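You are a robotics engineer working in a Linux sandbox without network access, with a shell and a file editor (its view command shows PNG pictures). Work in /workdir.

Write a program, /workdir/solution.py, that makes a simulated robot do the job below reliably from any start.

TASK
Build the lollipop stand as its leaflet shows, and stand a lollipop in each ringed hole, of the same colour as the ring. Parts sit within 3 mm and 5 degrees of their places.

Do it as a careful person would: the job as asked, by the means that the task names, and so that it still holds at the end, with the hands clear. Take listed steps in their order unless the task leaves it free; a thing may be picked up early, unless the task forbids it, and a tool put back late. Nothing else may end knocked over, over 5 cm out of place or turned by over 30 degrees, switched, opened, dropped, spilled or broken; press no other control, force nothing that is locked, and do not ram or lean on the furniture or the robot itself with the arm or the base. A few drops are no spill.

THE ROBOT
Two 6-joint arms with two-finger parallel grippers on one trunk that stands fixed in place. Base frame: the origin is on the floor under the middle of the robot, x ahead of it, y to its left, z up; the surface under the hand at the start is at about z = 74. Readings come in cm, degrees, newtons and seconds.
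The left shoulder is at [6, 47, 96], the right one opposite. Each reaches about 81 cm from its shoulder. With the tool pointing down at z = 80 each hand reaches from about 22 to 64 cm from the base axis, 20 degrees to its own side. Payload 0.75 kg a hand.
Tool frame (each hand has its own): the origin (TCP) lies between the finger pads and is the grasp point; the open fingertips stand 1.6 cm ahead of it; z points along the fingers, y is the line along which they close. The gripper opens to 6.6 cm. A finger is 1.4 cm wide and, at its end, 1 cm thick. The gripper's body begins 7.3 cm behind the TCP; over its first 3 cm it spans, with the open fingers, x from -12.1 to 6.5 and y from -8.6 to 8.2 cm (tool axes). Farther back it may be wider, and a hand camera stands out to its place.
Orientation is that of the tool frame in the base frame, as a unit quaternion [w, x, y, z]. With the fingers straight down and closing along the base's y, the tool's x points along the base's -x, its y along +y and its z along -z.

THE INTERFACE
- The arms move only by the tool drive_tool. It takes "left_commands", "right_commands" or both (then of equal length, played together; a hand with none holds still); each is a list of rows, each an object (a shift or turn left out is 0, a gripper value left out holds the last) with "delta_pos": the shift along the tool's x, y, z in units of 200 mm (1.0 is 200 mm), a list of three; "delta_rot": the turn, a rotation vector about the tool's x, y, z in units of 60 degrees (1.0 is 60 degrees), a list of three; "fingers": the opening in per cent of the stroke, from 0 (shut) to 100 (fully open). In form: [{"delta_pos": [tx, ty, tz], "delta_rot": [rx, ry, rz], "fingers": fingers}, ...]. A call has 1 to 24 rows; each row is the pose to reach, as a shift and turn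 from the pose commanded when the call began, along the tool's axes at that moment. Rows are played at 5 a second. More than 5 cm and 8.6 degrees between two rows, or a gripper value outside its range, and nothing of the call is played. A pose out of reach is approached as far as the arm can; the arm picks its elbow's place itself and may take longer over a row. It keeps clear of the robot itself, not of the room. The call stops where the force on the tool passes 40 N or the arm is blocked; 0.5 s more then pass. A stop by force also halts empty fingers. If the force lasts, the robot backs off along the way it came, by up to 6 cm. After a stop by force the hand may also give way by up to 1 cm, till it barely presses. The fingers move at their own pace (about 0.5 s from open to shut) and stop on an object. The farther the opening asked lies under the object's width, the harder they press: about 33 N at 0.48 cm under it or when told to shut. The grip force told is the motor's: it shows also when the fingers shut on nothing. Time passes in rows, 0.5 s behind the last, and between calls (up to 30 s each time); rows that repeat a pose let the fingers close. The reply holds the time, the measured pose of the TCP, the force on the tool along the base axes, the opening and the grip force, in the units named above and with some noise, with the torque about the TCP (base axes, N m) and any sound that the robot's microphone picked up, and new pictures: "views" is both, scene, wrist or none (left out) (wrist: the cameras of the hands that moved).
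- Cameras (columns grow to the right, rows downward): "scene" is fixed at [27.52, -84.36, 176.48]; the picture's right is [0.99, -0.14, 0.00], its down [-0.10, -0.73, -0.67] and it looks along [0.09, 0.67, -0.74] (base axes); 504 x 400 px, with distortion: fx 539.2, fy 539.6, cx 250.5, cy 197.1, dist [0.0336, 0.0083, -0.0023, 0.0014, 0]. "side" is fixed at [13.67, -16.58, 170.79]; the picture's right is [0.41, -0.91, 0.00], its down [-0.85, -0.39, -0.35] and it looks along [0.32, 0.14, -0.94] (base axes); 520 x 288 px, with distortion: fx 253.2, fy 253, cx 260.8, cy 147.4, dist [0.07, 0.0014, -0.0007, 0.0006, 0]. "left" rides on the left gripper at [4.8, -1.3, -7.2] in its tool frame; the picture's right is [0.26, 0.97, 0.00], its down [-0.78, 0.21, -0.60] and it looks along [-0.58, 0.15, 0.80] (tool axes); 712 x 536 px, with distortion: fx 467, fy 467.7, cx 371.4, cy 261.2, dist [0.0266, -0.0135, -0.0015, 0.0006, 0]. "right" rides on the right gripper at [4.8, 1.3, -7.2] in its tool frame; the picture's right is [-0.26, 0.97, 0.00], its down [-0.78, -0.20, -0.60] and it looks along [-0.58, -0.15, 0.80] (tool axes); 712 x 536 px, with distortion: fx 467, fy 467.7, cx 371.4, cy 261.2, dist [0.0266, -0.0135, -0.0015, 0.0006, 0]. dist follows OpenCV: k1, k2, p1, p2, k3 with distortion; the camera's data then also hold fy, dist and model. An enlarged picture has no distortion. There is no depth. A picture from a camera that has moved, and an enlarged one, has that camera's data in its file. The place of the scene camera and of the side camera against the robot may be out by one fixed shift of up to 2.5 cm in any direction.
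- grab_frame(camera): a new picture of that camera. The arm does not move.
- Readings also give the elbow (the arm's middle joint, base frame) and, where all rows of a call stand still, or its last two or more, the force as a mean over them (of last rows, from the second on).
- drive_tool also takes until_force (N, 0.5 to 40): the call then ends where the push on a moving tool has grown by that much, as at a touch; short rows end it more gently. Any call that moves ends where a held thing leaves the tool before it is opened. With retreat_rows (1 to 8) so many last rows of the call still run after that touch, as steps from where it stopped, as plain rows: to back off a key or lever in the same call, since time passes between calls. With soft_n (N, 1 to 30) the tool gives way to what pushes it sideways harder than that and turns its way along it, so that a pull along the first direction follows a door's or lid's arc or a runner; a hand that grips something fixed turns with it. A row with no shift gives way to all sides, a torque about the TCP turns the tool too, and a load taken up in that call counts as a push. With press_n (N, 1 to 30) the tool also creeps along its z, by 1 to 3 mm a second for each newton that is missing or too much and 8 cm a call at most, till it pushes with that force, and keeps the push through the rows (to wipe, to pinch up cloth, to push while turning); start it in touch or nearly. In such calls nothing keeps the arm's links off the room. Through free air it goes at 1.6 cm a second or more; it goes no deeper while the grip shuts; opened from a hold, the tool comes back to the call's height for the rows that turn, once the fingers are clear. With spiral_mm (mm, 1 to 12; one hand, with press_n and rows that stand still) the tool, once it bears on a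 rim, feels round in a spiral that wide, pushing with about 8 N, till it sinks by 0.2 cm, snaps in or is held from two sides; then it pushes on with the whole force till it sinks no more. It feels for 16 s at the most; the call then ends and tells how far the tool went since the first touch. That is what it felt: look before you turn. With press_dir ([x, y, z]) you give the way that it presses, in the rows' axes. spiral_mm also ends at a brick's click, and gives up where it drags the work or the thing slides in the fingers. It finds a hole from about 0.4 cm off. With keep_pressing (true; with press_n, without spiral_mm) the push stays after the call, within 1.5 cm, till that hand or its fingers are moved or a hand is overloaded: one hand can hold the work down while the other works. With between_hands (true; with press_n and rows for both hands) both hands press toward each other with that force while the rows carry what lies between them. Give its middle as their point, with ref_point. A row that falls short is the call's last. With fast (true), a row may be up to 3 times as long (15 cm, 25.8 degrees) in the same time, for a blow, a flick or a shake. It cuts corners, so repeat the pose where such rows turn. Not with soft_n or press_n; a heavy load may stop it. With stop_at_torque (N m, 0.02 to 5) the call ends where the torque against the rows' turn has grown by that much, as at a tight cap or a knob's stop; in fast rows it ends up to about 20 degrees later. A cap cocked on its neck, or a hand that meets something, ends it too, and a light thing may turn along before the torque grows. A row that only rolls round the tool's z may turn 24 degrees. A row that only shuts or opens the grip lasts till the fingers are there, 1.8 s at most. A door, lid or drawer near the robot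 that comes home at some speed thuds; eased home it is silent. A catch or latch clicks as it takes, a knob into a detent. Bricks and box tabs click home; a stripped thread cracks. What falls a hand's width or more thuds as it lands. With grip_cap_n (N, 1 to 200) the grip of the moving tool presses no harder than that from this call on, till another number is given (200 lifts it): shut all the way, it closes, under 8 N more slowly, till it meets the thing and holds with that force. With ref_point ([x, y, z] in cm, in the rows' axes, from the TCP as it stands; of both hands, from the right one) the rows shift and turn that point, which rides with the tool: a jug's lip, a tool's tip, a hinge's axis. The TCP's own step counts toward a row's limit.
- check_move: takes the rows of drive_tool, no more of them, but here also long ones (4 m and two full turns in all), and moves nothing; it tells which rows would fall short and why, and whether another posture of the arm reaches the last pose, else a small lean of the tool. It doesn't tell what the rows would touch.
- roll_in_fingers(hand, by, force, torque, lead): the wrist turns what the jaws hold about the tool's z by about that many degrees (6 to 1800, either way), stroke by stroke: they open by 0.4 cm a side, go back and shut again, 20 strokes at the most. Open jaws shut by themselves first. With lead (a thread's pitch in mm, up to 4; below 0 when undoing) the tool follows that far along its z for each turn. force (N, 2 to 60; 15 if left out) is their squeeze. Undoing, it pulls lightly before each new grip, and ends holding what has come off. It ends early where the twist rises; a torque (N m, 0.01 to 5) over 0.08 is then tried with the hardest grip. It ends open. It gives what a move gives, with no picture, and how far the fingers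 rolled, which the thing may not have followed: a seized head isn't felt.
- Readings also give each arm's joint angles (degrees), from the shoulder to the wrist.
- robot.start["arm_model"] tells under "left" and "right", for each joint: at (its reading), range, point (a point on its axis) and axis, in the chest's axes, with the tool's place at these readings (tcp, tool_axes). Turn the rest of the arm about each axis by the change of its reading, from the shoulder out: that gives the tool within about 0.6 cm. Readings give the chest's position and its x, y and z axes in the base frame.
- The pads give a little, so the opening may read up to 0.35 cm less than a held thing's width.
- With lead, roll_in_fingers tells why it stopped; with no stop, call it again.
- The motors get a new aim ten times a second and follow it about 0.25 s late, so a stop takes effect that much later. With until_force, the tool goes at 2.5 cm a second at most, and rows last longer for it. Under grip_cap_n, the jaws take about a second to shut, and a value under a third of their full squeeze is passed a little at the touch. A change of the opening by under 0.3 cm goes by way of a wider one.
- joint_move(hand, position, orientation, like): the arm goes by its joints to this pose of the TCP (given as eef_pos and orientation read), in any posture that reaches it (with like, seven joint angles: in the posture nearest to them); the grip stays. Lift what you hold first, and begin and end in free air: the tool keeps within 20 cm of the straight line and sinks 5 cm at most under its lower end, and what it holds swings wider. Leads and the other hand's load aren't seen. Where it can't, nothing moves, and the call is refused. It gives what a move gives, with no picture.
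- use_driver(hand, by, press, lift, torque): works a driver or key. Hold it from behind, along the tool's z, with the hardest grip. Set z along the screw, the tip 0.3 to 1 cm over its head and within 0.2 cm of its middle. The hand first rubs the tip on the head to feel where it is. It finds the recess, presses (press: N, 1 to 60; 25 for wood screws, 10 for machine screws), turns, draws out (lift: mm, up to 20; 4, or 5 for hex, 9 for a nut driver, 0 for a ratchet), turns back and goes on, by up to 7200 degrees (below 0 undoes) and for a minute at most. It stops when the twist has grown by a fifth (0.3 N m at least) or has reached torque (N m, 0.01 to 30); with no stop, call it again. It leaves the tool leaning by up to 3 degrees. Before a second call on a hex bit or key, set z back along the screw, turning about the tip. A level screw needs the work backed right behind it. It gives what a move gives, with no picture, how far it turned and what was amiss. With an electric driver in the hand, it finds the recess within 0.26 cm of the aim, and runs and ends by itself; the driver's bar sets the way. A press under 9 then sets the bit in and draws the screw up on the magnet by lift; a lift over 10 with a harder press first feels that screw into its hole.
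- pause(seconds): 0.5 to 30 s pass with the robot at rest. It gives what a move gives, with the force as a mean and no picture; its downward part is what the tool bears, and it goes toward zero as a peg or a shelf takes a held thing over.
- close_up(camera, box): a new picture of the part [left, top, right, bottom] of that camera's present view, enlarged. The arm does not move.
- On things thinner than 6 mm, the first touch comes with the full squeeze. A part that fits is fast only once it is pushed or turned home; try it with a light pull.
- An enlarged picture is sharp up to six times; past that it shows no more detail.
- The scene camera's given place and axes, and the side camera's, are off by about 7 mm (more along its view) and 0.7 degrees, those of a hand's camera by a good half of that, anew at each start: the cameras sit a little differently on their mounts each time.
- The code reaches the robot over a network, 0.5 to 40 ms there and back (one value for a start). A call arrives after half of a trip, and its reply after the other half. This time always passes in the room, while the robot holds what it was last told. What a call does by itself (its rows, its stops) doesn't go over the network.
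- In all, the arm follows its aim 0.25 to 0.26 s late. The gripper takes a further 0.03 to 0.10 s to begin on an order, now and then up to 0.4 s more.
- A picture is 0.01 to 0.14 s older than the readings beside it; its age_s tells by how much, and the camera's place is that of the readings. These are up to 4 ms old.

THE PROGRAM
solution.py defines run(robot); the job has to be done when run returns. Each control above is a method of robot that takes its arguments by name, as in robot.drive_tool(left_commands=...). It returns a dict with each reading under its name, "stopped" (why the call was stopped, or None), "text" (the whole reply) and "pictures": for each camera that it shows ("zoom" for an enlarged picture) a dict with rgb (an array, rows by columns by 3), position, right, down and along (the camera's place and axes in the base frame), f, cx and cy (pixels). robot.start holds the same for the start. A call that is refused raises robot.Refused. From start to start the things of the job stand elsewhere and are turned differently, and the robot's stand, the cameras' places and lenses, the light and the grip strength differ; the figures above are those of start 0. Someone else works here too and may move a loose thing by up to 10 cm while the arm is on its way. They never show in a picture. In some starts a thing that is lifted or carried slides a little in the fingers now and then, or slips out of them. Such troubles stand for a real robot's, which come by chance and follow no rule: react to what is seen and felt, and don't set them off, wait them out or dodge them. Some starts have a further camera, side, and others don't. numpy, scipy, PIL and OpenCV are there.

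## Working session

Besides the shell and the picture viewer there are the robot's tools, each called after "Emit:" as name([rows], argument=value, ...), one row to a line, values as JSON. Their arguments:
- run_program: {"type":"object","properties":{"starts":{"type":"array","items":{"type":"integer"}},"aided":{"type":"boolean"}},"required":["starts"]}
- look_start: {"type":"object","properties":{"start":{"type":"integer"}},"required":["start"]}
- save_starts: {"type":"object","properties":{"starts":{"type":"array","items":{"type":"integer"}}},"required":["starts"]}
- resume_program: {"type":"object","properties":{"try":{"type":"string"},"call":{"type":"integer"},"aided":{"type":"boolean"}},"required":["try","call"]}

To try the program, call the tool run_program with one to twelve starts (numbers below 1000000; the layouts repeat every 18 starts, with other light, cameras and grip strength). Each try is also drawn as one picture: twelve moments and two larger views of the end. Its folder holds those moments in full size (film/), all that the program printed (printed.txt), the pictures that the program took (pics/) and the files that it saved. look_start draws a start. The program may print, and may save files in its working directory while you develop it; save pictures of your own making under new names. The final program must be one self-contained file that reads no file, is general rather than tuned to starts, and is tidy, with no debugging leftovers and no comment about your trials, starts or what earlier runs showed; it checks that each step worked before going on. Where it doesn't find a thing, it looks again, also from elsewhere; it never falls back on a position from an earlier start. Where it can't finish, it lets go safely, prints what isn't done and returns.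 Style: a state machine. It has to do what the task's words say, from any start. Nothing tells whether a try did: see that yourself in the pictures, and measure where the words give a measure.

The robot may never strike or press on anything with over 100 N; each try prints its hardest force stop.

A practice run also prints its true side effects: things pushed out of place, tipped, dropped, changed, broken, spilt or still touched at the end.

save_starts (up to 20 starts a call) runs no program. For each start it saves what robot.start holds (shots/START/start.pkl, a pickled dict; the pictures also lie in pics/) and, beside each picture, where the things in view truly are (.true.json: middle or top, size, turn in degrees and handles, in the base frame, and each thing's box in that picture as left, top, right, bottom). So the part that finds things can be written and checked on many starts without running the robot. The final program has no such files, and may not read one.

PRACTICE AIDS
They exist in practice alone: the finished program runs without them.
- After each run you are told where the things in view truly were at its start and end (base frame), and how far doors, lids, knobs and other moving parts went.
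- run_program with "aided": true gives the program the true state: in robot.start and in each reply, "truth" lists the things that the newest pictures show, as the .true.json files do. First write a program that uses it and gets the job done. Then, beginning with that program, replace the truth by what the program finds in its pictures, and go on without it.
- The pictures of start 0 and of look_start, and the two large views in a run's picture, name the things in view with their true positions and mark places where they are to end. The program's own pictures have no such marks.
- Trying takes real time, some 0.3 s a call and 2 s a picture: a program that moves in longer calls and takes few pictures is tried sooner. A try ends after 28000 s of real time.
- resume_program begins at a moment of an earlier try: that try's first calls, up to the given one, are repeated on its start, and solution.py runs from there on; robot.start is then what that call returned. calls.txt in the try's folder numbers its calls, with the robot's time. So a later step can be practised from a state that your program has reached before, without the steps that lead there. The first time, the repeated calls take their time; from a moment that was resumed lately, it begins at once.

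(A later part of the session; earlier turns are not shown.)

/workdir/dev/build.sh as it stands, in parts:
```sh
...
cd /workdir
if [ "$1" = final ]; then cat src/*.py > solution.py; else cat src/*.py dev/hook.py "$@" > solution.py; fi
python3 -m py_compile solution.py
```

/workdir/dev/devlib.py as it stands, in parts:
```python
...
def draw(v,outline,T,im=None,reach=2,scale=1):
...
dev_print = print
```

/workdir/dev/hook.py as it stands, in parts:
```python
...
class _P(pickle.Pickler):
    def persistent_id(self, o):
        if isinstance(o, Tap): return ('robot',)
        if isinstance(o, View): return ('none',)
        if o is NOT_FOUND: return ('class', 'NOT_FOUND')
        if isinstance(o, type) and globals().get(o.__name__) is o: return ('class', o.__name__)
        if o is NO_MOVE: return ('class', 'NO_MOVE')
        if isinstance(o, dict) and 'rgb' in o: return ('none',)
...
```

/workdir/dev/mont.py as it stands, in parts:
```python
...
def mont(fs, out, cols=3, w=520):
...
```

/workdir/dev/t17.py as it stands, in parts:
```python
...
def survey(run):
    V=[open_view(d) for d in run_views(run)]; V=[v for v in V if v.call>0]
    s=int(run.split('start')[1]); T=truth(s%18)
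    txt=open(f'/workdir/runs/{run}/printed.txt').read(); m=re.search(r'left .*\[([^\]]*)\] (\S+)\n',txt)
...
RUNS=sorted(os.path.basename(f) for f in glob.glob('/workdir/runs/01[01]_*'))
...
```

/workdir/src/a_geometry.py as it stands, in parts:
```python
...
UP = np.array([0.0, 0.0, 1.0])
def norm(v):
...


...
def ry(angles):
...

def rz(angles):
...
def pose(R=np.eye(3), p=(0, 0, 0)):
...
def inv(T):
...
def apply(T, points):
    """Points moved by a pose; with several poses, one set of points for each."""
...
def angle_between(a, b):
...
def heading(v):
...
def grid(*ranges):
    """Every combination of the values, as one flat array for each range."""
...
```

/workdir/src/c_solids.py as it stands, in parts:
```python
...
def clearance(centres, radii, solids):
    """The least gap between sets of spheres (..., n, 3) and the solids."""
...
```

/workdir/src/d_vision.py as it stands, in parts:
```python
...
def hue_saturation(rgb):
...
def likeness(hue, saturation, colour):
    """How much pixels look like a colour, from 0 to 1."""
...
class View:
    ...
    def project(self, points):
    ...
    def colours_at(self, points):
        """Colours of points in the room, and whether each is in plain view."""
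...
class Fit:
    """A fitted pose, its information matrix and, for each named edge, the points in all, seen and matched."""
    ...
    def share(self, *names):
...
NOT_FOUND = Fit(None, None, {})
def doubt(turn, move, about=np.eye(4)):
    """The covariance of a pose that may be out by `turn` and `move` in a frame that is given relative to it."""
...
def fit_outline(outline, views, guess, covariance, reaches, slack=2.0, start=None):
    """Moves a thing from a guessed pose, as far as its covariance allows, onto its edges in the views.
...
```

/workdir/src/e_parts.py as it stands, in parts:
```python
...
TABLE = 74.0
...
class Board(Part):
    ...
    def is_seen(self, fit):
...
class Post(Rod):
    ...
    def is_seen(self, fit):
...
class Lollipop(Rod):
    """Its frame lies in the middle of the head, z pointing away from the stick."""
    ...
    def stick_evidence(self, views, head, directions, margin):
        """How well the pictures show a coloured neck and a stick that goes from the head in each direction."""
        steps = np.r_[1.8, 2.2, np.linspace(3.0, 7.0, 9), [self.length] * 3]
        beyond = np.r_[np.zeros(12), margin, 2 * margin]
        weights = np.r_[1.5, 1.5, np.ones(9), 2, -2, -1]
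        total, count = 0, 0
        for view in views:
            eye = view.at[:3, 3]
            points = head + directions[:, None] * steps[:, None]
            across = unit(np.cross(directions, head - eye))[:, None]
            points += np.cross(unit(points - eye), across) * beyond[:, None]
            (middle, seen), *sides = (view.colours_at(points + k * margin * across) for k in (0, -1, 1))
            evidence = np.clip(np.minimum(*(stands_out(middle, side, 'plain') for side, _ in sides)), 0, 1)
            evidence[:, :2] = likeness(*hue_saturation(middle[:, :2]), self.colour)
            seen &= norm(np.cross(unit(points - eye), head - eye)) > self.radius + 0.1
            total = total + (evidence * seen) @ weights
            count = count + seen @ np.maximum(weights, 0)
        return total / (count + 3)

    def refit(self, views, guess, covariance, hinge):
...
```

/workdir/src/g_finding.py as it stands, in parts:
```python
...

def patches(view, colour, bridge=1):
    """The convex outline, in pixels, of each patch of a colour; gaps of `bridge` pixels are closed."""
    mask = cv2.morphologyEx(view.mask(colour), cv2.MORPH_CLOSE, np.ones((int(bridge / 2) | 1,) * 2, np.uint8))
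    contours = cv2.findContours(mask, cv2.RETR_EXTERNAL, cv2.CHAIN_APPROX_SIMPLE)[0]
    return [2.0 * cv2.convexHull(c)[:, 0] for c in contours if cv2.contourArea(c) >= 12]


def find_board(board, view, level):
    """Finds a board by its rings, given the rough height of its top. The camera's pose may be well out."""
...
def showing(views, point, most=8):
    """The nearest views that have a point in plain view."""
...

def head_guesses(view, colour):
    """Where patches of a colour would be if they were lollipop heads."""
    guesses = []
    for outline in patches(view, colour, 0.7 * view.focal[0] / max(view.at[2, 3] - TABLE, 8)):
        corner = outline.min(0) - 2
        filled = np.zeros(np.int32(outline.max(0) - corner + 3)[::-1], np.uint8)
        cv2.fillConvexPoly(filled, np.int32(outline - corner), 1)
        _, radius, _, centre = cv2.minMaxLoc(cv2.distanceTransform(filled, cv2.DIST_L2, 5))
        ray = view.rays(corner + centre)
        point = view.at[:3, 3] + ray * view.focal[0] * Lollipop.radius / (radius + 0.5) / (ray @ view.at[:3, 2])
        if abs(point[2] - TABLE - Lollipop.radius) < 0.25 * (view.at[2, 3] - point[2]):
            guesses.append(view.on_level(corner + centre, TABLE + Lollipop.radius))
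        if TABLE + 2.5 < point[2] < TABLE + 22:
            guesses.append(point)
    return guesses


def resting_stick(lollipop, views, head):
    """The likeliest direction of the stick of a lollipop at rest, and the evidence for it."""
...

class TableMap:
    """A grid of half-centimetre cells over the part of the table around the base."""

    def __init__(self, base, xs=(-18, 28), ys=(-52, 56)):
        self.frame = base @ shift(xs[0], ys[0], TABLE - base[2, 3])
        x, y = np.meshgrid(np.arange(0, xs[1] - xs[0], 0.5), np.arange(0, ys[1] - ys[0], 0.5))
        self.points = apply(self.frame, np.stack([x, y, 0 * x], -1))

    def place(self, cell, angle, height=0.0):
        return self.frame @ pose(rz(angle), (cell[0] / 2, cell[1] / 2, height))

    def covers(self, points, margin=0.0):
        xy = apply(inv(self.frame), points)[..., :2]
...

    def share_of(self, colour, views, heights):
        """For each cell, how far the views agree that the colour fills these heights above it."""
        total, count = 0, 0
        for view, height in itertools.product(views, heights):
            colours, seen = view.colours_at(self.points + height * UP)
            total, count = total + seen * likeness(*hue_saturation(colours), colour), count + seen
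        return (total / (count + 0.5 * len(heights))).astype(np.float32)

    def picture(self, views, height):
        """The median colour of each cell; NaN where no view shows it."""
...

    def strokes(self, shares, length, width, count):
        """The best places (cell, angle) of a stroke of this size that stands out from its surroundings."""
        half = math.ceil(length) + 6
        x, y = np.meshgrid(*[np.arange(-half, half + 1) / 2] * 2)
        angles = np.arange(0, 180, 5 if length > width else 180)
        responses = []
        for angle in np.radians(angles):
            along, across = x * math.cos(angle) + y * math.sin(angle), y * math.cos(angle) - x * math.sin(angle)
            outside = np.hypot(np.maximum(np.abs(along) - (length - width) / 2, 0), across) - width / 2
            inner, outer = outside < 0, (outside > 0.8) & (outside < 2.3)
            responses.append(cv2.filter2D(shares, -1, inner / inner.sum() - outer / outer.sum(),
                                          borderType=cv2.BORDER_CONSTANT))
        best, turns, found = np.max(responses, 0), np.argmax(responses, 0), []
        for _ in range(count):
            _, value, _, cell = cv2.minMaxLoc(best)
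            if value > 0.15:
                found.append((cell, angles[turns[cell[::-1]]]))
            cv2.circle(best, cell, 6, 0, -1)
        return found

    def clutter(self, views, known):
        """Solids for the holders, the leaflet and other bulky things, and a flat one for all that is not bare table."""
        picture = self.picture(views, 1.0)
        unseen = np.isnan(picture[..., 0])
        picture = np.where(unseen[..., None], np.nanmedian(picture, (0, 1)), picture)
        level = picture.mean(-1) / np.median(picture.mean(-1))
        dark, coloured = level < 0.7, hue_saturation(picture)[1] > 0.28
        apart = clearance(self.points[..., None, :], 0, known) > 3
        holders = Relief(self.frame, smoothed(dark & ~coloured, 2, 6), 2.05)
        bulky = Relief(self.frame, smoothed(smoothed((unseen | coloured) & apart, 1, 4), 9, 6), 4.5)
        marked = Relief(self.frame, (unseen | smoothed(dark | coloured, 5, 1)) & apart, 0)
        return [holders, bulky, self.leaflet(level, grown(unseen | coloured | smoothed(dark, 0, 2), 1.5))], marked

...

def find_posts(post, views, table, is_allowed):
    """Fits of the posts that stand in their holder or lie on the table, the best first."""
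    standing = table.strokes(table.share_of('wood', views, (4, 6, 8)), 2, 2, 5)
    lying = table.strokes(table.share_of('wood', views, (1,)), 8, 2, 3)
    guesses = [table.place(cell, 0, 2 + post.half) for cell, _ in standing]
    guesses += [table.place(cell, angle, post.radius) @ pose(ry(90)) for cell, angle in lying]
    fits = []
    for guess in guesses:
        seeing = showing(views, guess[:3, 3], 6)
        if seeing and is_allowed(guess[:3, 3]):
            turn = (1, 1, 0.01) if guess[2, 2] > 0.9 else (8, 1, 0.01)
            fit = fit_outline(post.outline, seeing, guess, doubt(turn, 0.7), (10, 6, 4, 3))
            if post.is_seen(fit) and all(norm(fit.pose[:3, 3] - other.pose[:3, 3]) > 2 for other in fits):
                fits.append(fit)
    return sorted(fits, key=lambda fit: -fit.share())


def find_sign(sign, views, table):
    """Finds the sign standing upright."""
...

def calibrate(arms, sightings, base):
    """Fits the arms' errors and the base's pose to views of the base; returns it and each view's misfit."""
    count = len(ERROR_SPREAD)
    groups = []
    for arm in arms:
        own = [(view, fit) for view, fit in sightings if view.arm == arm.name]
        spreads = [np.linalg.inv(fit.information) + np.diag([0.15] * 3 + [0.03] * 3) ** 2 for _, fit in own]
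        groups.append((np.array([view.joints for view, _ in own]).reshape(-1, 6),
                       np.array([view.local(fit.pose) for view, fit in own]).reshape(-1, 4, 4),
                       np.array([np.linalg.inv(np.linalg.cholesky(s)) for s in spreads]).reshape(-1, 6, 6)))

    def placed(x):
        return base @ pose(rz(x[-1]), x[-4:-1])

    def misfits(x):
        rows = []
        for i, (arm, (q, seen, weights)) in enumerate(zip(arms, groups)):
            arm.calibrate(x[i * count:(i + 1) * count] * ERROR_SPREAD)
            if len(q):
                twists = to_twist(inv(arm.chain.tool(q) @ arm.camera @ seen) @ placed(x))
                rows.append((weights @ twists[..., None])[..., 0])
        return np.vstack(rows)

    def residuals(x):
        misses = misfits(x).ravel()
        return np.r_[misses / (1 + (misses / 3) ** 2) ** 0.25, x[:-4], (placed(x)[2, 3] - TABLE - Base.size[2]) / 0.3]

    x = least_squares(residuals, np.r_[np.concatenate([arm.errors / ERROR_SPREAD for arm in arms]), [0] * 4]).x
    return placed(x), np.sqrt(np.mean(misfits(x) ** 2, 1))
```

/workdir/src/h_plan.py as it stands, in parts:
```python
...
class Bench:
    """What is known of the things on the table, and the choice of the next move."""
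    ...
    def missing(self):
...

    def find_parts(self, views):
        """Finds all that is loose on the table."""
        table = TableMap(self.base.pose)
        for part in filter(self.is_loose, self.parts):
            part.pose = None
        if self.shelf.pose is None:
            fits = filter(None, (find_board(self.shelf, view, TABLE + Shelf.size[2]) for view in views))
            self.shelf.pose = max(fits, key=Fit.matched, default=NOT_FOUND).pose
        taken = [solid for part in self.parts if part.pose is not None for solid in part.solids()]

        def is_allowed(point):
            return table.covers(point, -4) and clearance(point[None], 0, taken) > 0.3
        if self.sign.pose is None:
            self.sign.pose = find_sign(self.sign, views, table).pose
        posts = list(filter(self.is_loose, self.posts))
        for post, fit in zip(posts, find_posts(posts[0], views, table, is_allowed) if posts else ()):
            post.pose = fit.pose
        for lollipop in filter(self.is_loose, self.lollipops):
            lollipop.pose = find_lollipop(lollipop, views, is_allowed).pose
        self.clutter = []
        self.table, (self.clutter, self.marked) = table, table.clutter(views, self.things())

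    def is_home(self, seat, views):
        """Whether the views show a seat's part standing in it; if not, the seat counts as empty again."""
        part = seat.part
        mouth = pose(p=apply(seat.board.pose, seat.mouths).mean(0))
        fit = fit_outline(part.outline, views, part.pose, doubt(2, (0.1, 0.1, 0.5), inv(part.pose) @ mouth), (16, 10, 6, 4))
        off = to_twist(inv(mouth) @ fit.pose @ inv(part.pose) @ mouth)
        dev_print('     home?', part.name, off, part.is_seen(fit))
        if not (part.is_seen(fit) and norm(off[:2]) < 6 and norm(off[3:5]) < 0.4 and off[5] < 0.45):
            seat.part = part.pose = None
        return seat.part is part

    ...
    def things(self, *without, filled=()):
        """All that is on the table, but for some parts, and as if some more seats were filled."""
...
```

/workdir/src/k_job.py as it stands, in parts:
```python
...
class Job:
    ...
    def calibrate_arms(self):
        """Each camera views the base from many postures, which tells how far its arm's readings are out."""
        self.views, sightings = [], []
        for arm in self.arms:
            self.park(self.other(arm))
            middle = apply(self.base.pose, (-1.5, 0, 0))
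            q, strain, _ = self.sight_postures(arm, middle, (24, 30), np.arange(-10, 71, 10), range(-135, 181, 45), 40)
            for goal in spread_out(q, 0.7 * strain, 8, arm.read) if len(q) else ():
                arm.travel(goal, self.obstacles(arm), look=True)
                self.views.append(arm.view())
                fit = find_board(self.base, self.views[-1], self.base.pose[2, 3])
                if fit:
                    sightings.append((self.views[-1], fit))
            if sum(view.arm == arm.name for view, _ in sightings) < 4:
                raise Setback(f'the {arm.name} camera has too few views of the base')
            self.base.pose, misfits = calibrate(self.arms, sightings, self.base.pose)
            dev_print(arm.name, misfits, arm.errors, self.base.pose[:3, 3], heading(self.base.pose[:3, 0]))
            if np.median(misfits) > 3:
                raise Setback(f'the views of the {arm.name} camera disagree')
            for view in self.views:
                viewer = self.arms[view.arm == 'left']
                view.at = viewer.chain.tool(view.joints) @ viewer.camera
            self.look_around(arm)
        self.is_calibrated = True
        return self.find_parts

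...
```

```bash
cd /workdir/dev; cat > t32.py <<'E'
from t17 import *
ims=[]
for a in sys.argv[1:]:
    run,c=a.split(':'); V,T,B,W=survey(run); t=[t for t in T if t['name']==c+' lollipop'][0]; L=Lollipop(c)
    P=W@pose(rz(t['yaw']+90)@ry(-t['tilt']),t['centre']); heads=[apply(P,(0,0,3.1)),apply(P,(0,0,3.1))*[-1,-1,1]+2*P[:3,3]*[1,1,0]]
    def sc(h): return np.mean([likeness(*hue_saturation(v.colours_at(h+np.random.normal(0,.4,(30,3)))[0]),c).mean() for v in showing(V,h,6)])
    h=max(heads,key=sc); S=showing(V,h,6); G=[g for v in V for g in head_guesses(v,c)]
    F=fit_outline(L.head_outline,S,pose(p=h),doubt(0.01,1.5),(10,6,4,3))
    col=np.median(np.array([v.colours_at(h+np.random.normal(0,.4,(40,3)))[0] for v in S]).reshape(-1,3),0)
    print(a,'like %.2f'%sc(h),col,np.array(hue_saturation(col)),'guesses',len(G),'near',sum(norm(g-h)<1.2 for g in G),'fit',F.pose[:3,3]-h,'z %.2f'%F.pose[2,3],F.counts['head'],resting_stick(L,S,F.pose[:3,3]))
    for v in S[:2]:
        uv=v.project(h).astype(int); im=draw(v,L.head_outline,F.pose,scale=3); im=cv2.copyMakeBorder(im,300,300,300,300,0); ims.append(im[uv[1]*3+120:uv[1]*3+480,uv[0]*3+70:uv[0]*3+530])
mont(ims,'/workdir/v/m.png',6,300)
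E
rm -f ../v/m.png; python3 t32.py 010_start10:orange 011_start1:orange 011_start13:orange 010_start0:brown 010_start10:brown 011_start2:brown 011_start17:red 011_start4:pink 010_start0:blue
```

```text
010_start10:orange like 0.67 [189.38 115.74  57.54] [26.13  0.57] guesses 39 near 1 fit [0.04 0.02 0.04] z 75.40 [96. 96. 65.] (array([ 0.97, -0.09, -0.21]), np.float64(0.8162273197885482))
011_start1:orange like 0.53 [164.45 105.19  66.62] [23.04  0.48] guesses 42 near 2 fit [-0.06  0.06  0.03] z 77.42 [288. 223. 183.] (array([-0.91, -0.04, -0.41]), np.float64(0.8969392659219161))
011_start13:orange like 0.50 [194.56 126.9   89.68] [20.48  0.45] guesses 38 near 3 fit [-0.16  0.15 -0.17] z 75.27 [144. 130. 102.] (array([-0.64,  0.76, -0.1 ]), np.float64(0.8868171268197543))
010_start0:brown like 0.56 [93.42 68.08 56.85] [17.44  0.31] guesses 91 near 1 fit [ 0.11  0.01 -0.18] z 81.71 [288. 227. 160.] (array([ 0.,  0., -1.]), np.float64(0.9624260419341563))
010_start10:brown like 0.74 [76.7  51.81 40.37] [17.93  0.36] guesses 71 near 0 fit [-0.11  0.14 -0.15] z 81.72 [288. 242. 156.] (array([ 0.,  0., -1.]), np.float64(0.7978069041004424))
011_start2:brown like 0.75 [62.2  44.05 34.86] [19.28  0.32] guesses 86 near 1 fit [-0.23  0.25 -0.29] z 81.68 [288. 215. 139.] (array([ 0.,  0., -1.]), np.float64(0.5806420125843336))
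011_start17:red like 0.87 [159.95  42.95  44.67] [-0.73  0.68] guesses 35 near 3 fit [ 0.03 -0.05  0.06] z 75.44 [240. 197. 166.] (array([ 0.3 , -0.94, -0.16]), np.float64(0.8672961118689273))
011_start4:pink like 0.84 [194.55 116.15 152.69] [-27.76   0.33] guesses 26 near 0 fit [ 0.51 -0.64  0.05] z 77.49 [288. 282. 233.] (array([-0.66, -0.6 , -0.45]), np.float64(0.9087605481906459))
010_start0:blue like 0.91 [ 43.3   95.33 154.41] [-147.9     0.58] guesses 10 near 5 fit [ 0.31 -0.03  0.15] z 75.53 [240. 240. 178.] (array([ 0.84,  0.48, -0.26]), np.float64(0.6167398780584336))
```

View /workdir/v/m.png

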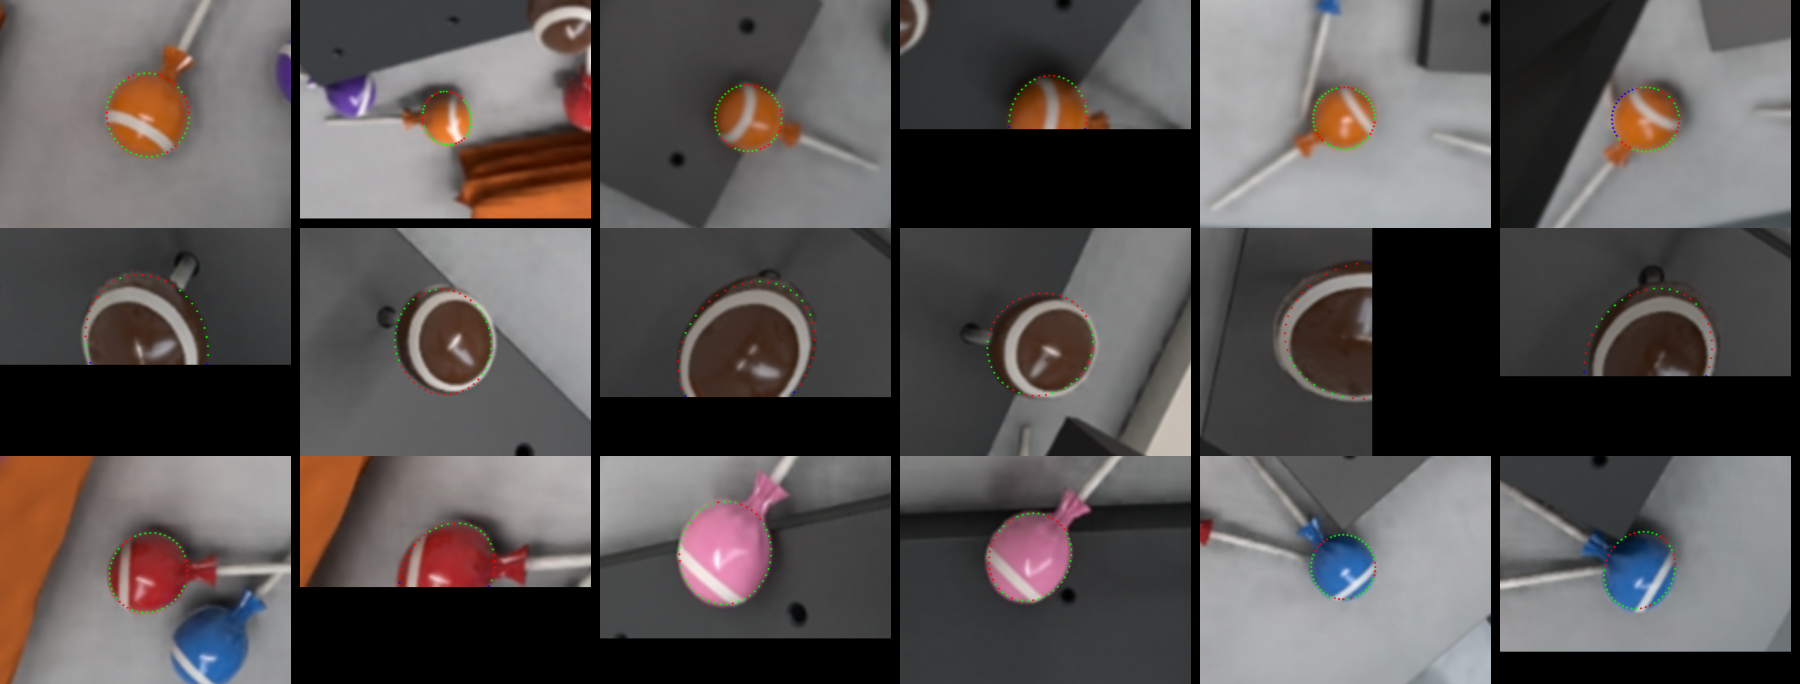

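```bash
cd /workdir; python3 - <<'E'
def sub(f,a,b):
    s=open(f).read(); assert s.count(a)==1,(f,a,s.count(a)); open(f,'w').write(s.replace(a,b))
f='src/g_finding.py'
s=open(f).read(); a=s.index('def head_guesses'); b=s.index('class TableMap')
s=s[:a]+s[b:]
a=s.index('def find_posts'); b=s.index('def calibrate')
s=s[:a]+'''def find_sign(sign, table):
    """Finds the sign standing upright."""
    fits = []
    for cell, angle in table.strokes('print', (3.5, 5, 6.5, 11.8), 2 * sign.half_width, 1.2, 4):
        guess = table.place(cell, angle - 90, 2.3)
        views = showing(table.views, apply(guess, (0, 0, 7)), 8)
        if views:
            fits.append(fit_outline(sign.outline, views, guess, doubt((0.5, 2, 5), (0.7, 1, 0.3)), (20, 12, 8, 5, 3)))
    return max(filter(sign.is_seen, fits), key=Fit.matched, default=NOT_FOUND)


def find_post(post, table, is_free):
    """Finds a post that stands in a hole or lies on the table."""
    guesses = [table.place(cell, 0, 2.2 + post.half) for cell, _ in table.strokes('wood', (4, 6, 8), 2, 2, 6)]
    guesses += [table.place(cell, angle, height) @ pose(ry(90))
                for height in (1, 3.3) for cell, angle in table.strokes('wood', (height,), 8, 2, 3)]
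    fits = []
    for guess in guesses:
        views = showing(table.views, guess[:3, 3], 6)
        if views and is_free(guess[:3, 3]):
            turn = (1, 1, 0.01) if guess[2, 2] > 0.9 else (8, 3, 0.01)
            fits.append(fit_outline(post.outline, views, guess, doubt(turn, 0.7), (16, 10, 6, 4, 3)))
    return max(filter(post.is_seen, fits), key=Fit.share, default=NOT_FOUND)


def resting_stick(lollipop, views, head):
    """The likeliest direction of the stick of a lollipop at rest, and the evidence for it."""
    lowest = math.degrees(math.asin(min((head[2] - TABLE - lollipop.stick_radius) / lollipop.length, 1)))
    azimuth, dip = grid(np.arange(0, 360, 2.5), np.arange(lowest, -7, -3))
    directions = (rz(azimuth) @ ry(dip))[..., 0]
    evidence = lollipop.stick_evidence(views, head, directions, 0.42) + 0.1 * (dip == lowest) + 0.3 * (dip == 90)
    return directions[np.argmax(evidence)], evidence.max()


def find_lollipop(lollipop, table, is_free):
    """Finds a lollipop at rest by its round head, at any height where one may lie or stand, and by its stick."""
    tried, best = [], (0, NOT_FOUND)
    for height in (1.35, 3.6, 8.1, 12.7, 17.4):
        for cell, _ in table.strokes(lollipop.colour, (height,), 2.4, 2.4, 6 if height < 2 else 3):
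            guess = table.place(cell, 0, height)
            views = showing(table.views, guess[:3, 3], 6)
            if not views or not is_free(guess[:3, 3]):
                continue
            fit = fit_outline(lollipop.head_outline, views, guess, doubt(0.01, (0.7, 0.7, 1)), (16, 10, 6, 4, 3))
            head = fit.pose[:3, 3].copy()
            rise = head[2] - TABLE - lollipop.resting[2, 3]
            if not lollipop.is_seen(fit) or not is_free(head) or rise < -1 or any(norm(head - p) < 0.7 for p in tried):
                continue
            tried.append(fit.pose[:3, 3])
            head[2] -= rise * (rise < 0.6)
            direction, evidence = resting_stick(lollipop, views, head)
            score = fit.share() * evidence * min(len(views), 3) ** 0.5
            dev_print('      ?', lollipop.colour, head, direction, '%.2f %.2f' % (fit.share(), evidence), len(views))
            if evidence > 0.4 and score > best[0]:
                guess = pose(rz(heading(direction)) @ ry(-angle_between(direction, -UP)), head)
                spreads = ((3, 0.5, 0.01), (0.05, 0.3, 0.3)) if rise < 0.6 else ((2, 2, 0.01), 0.3)
                best = score, fit_outline(lollipop.outline, views, guess, doubt(*spreads), (4, 3, 2))
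    return best[1]


'''+s[b:]
open(f,'w').write(s)
sub(f,'''    """A grid of half-centimetre cells over the part of the table around the base."""

    def __init__(self, base, xs=(-18, 28), ys=(-52, 56)):
''','''    """Views laid over a grid of half-centimetre cells that covers the table around the base."""

    def __init__(self, base, views, xs=(-20, 28), ys=(-52, 56)):
        self.views, self.tints = views, {}
''')
sub(f,'''    def share_of(self, colour, views, heights):
        """For each cell, how far the views agree that the colour fills these heights above it."""
        total, count = 0, 0
        for view, height in itertools.product(views, heights):
            colours, seen = view.colours_at(self.points + height * UP)
            total, count = total + seen * likeness(*hue_saturation(colours), colour), count + seen
        return (total / (count + 0.5 * len(heights))).astype(np.float32)

    def picture(self, views, height):''','''    def share_of(self, colour, heights):
        """For each cell, how far the views agree that the colour fills these heights above it."""
        total, count = 0, 0
        for height in heights:
            if height not in self.tints:
                colours, seen = map(np.array, zip(*(view.colours_at(self.points + height * UP) for view in self.views)))
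                self.tints[height] = hue_saturation(colours[seen]), seen
            tints, seen = self.tints[height]
            alike = np.zeros(seen.shape, np.float32)
            alike[seen] = likeness(*tints, colour)
            total, count = total + alike.sum(0), count + seen.sum(0)
        return np.float32(total / (count + 0.5 * len(heights)))

    def picture(self, height):''')
sub(f,'''        for view in views:
            colours, seen = view.colours_at(self.points + height * UP)
            seen &=''','''        for view in self.views:
            colours, seen = view.colours_at(self.points + height * UP)
            seen &=''')
sub(f,'''    def strokes(self, shares, length, width, count):
        """The best places (cell, angle) of a stroke of this size that stands out from its surroundings."""
''','''    def strokes(self, colour, heights, length, width, count):
        """The best places (cell, angle) of a stroke of this colour and size that stands out from its surroundings."""
        shares = self.share_of(colour, heights)
''')
sub(f,"def clutter(self, views, known):","def clutter(self, known):")
sub(f,"self.picture(views, 1.0)","self.picture(1.0)")
sub(f,'''def patches(view, colour, bridge=1):
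    """The convex outline, in pixels, of each patch of a colour; gaps of `bridge` pixels are closed."""
    mask = cv2.morphologyEx(view.mask(colour), cv2.MORPH_CLOSE, np.ones((int(bridge / 2) | 1,) * 2, np.uint8))
    contours = cv2.findContours(mask, cv2''','''def patches(view, colour):
    """The convex outline, in pixels, of each patch of a colour."""
    contours = cv2.findContours(view.mask(colour), cv2''')
f='src/h_plan.py'
s=open(f).read(); a=s.index('    def find_parts'); b=s.index('    def is_home')
s=s[:a]+'''    def find_parts(self, views):
        """Maps the table and finds all that is loose on it."""
        self.table, self.clutter = TableMap(self.base.pose, views), []
        for part in filter(self.is_loose, self.parts):
            part.pose = None

        def is_free(point):
            return clearance(point[None], 0, self.things()) > 0.3
        for part in self.missing():
            if part is self.shelf:
                fits = filter(None, (find_board(part, view, TABLE + part.size[2]) for view in views))
                part.pose = max(fits, key=Fit.matched, default=NOT_FOUND).pose
            elif part is self.sign:
                part.pose = find_sign(part, self.table).pose
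            else:
                part.pose = (find_post if part in self.posts else find_lollipop)(part, self.table, is_free).pose
        self.clutter, self.marked = self.table.clutter(self.things())

'''+s[b:]
open(f,'w').write(s)
sub('src/e_parts.py','''        weights = np.r_[1.5, 1.5, np.ones(9), 2, -2, -1]
        total, count = 0, 0
''','''        weights = np.array([[1, 1] + [0] * 12, [0, 0] + [1] * 9 + [2, -2, -1]]).T
        total, count = np.array([0.5, 0]), np.array([1, 3])
''')
sub('src/e_parts.py','''        return total / (count + 3)
''','''        neck, stick = (total / count).T
        return stick * (0.3 + neck)
''')
sub('dev/hook.py',"if isinstance(o, View): return ('none',)","if isinstance(o, View): return ('none',)\n        if isinstance(o, dict) and o and all(isinstance(v, tuple) and len(v) == 2 and getattr(v[1], 'ndim', 0) == 3 for v in o.values()): return ('none',)")
E
cat > dev/t33.py <<'E'
from t17 import *
import devlib
LOUD=len(sys.argv)>1
if not LOUD: devlib.dev_print=lambda *a:None
else: devlib.dev_print=lambda *a:print(*a) if a[1] in sys.argv[2:] else None
def bench_of(run):
    V,T,B,W=survey(run); b=Bench([]); b.base.pose=B; t0=time.time(); b.find_parts(V); return b,T,W,time.time()-t0
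if __name__=='__main__':
  for run in (sys.argv[1:2] or RUNS+['012_start1','012_start8']):
    b,T,W,dt=bench_of(run); out=[]
    for p in b.parts[1:]:
        if p.pose is None: out.append(p.name.split()[0]+' MISSING'); continue
        name={'post':'stand post','shelf':'stand shelf','sign':'lollipop sign'}.get(p.name,p.name); c=apply(p.pose,(0,0,{'post':0,'shelf':-.9,'sign':4.45}.get(p.name,-3.1)))
        e=min([c-apply(W,t['centre']) for t in T if t['name']==name],key=norm,default=np.full(3,np.nan))
        if not norm(e)<.3: out.append('%s %s tilt %.0f'%(p.name.split()[0],e,angle_between(p.pose[:3,2],UP)))
    print(run,'%.1fs'%dt,'; '.join(out))
E
cd dev; python3 t33.py
```

```text
010_start0 13.0s blue [ 0.29 -0.29  0.88] tilt 96; red [-0.   -0.12  0.3 ] tilt 87
010_start10 10.3s red [-0.1  -0.15  0.37] tilt 87
011_start1 13.1s 
011_start13 15.2s blue [-0.24  0.15  0.18] tilt 87
011_start17 11.9s red [-0.14 -0.05 -0.36] tilt 81; brown [ 25.66 -20.96   4.14] tilt 30
011_start2 13.8s purple [-0.29  0.11  0.06] tilt 81; red [ 0.02  0.3  -0.02] tilt 81; brown [-0.01  0.19 -0.28] tilt 2
011_start3 11.9s purple [-0.07 -0.06  0.31] tilt 89; brown MISSING
011_start4 13.4s purple [-0.13  0.1   0.61] tilt 96
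011_start6 14.1s 
011_start7 12.3s brown [21.12 -7.85  4.36] tilt 26
012_start1 14.2s brown MISSING
012_start8 14.8s 
```

```bash
cd /workdir/dev; (python3 t33.py 011_start17 brown red; python3 t33.py 011_start3 brown purple) & (python3 t33.py 011_start7 brown; python3 t33.py 010_start0 blue red) > /tmp/o2; wait; cat /tmp/o2; rm -f ../v/m.png;  python3 t32.py 011_start17:brown 011_start3:brown 011_start7:brown 012_start1:brown 011_start4:purple 011_start3:purple
```

```text
      ? red [42.67 28.15 75.35] [ 0.3  -0.94 -0.15] 0.83 0.95 4
      ? brown [38.21 45.99 75.35] [ 0.78 -0.6  -0.15] 0.60 0.19 1
      ? brown [ 53.27 -47.79  76.48] [-0.89  0.33 -0.31] 0.48 0.27 4
      ? brown [ 63.17 -10.47  85.7 ] [ 0.29 -0.41 -0.87] 0.54 0.57 2
011_start17 12.2s red [-0.14 -0.05 -0.36] tilt 81; brown [ 25.66 -20.96   4.14] tilt 30
      ? purple [53.79 10.51 75.35] [-0.79 -0.61  0.  ] 0.77 0.64 6
      ? purple [ 47.39 -46.64  75.35] [-0.21 -0.96 -0.15] 0.46 0.26 1
      ? purple [38.25 39.9  77.53] [-0.55  0.71 -0.45] 0.49 0.22 2
      ? purple [ 45.35 -45.09  81.41] [ 0.16 -0.44 -0.89] 0.50 0.35 1
      ? brown [32.48 50.8  75.35] [-0.53 -0.83 -0.15] 0.50 0.20 1
011_start3 12.5s purple [-0.07 -0.06  0.31] tilt 89; brown MISSING
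      ? brown [64.72 13.4  86.06] [-0.12 -0.44 -0.89] 0.46 0.55 1
011_start7 13.1s brown [21.12 -7.85  4.36] tilt 26
      ? blue [34.11 24.53 75.35] [ 0.99 -0.09  0.11] 0.75 0.50 5
      ? blue [ 36.93 -27.57  76.38] [-0.12 -0.95 -0.29] 0.64 0.21 5
      ? red [40.91 29.01 75.35] [-0.84 -0.54 -0.05] 0.76 0.78 5
010_start0 12.7s blue [ 0.29 -0.29  0.88] tilt 96; red [-0.   -0.12  0.3 ] tilt 87Traceback (most recent call last):
  File "/workdir/dev/t32.py", line 7, in <module>
    h=max(heads,key=sc); S=showing(V,h,6); G=[g for v in V for g in head_guesses(v,c)]
                                                                    ^^^^^^^^^^^^
NameError: name 'head_guesses' is not defined
```

View /workdir/v/m.png

```text
The path /workdir/v/m.png does not exist. Please provide a valid path.
```

```bash
cd /workdir/dev; cat > t32.py <<'E'
from t17 import *
ims=[]
for a in sys.argv[1:]:
    run,c=a.split(':'); V,T,B,W=survey(run); t=[t for t in T if t['name']==c+' lollipop'][0]; L=Lollipop(c); M=TableMap(B,V)
    P=W@pose(rz(t['yaw']+90)@ry(-t['tilt']),t['centre']); h=apply(P,(0,0,3.1)); S=showing(V,h,6)
    F=fit_outline(L.head_outline,S,pose(p=h),doubt(0.01,1.5),(10,6,4,3))
    col=np.median(np.array([v.colours_at(h+np.random.normal(0,.4,(40,3)))[0] for v in S]).reshape(-1,3),0)
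    cell=np.int32(np.rint(2*apply(inv(M.frame),h)[:2])); sh=M.share_of(c,(8.1,))
    print(a,col,np.array(hue_saturation(col)),'share %.2f'%sh[cell[1]-1:cell[1]+2,cell[0]-1:cell[0]+2].mean(),'rank',[i for i,(k,_) in enumerate(M.strokes(c,(8.1,),2.4,2.4,20)) if norm(k-cell)<3],'fit',F.pose[:3,3]-h,F.counts['head'],resting_stick(L,S,F.pose[:3,3]))
    for v in S[:3]:
        uv=v.project(h).astype(int); im=draw(v,L.head_outline,F.pose,scale=3); im=cv2.copyMakeBorder(im,300,300,300,300,0); ims.append(im[uv[1]*3+120:uv[1]*3+480,uv[0]*3+70:uv[0]*3+530])
mont(ims,'/workdir/v/m.png',6,260)
E
rm -f ../v/m.png;  python3 t32.py 011_start17:brown 011_start3:brown 011_start7:brown 012_start1:brown
```

```text
011_start17:brown [77.3  53.42 41.33] [19.29  0.36] share 0.49 rank [3] fit [ 0.02 -0.11 -0.18] [144. 144. 104.] (array([ 0.,  0., -1.]), np.float64(0.7134264117305478))
011_start3:brown [85.95 59.95 57.29] [4.83 0.28] share 0.48 rank [3] fit [-0.06 -0.   -0.11] [288. 253. 162.] (array([ 0.,  0., -1.]), np.float64(0.6285490499979491))
011_start7:brown [85.73 61.94 50.72] [18.28  0.32] share 0.53 rank [3] fit [-0.04 -0.08 -0.06] [288. 281. 185.] (array([ 0.,  0., -1.]), np.float64(0.7435944744484233))
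012_start1:brown [81.18 56.86 46.11] [17.41  0.33] share 0.58 rank [3] fit [-0.01  0.06 -0.23] [288. 238. 152.] (array([ 0.,  0., -1.]), np.float64(0.7727361260812642))
```

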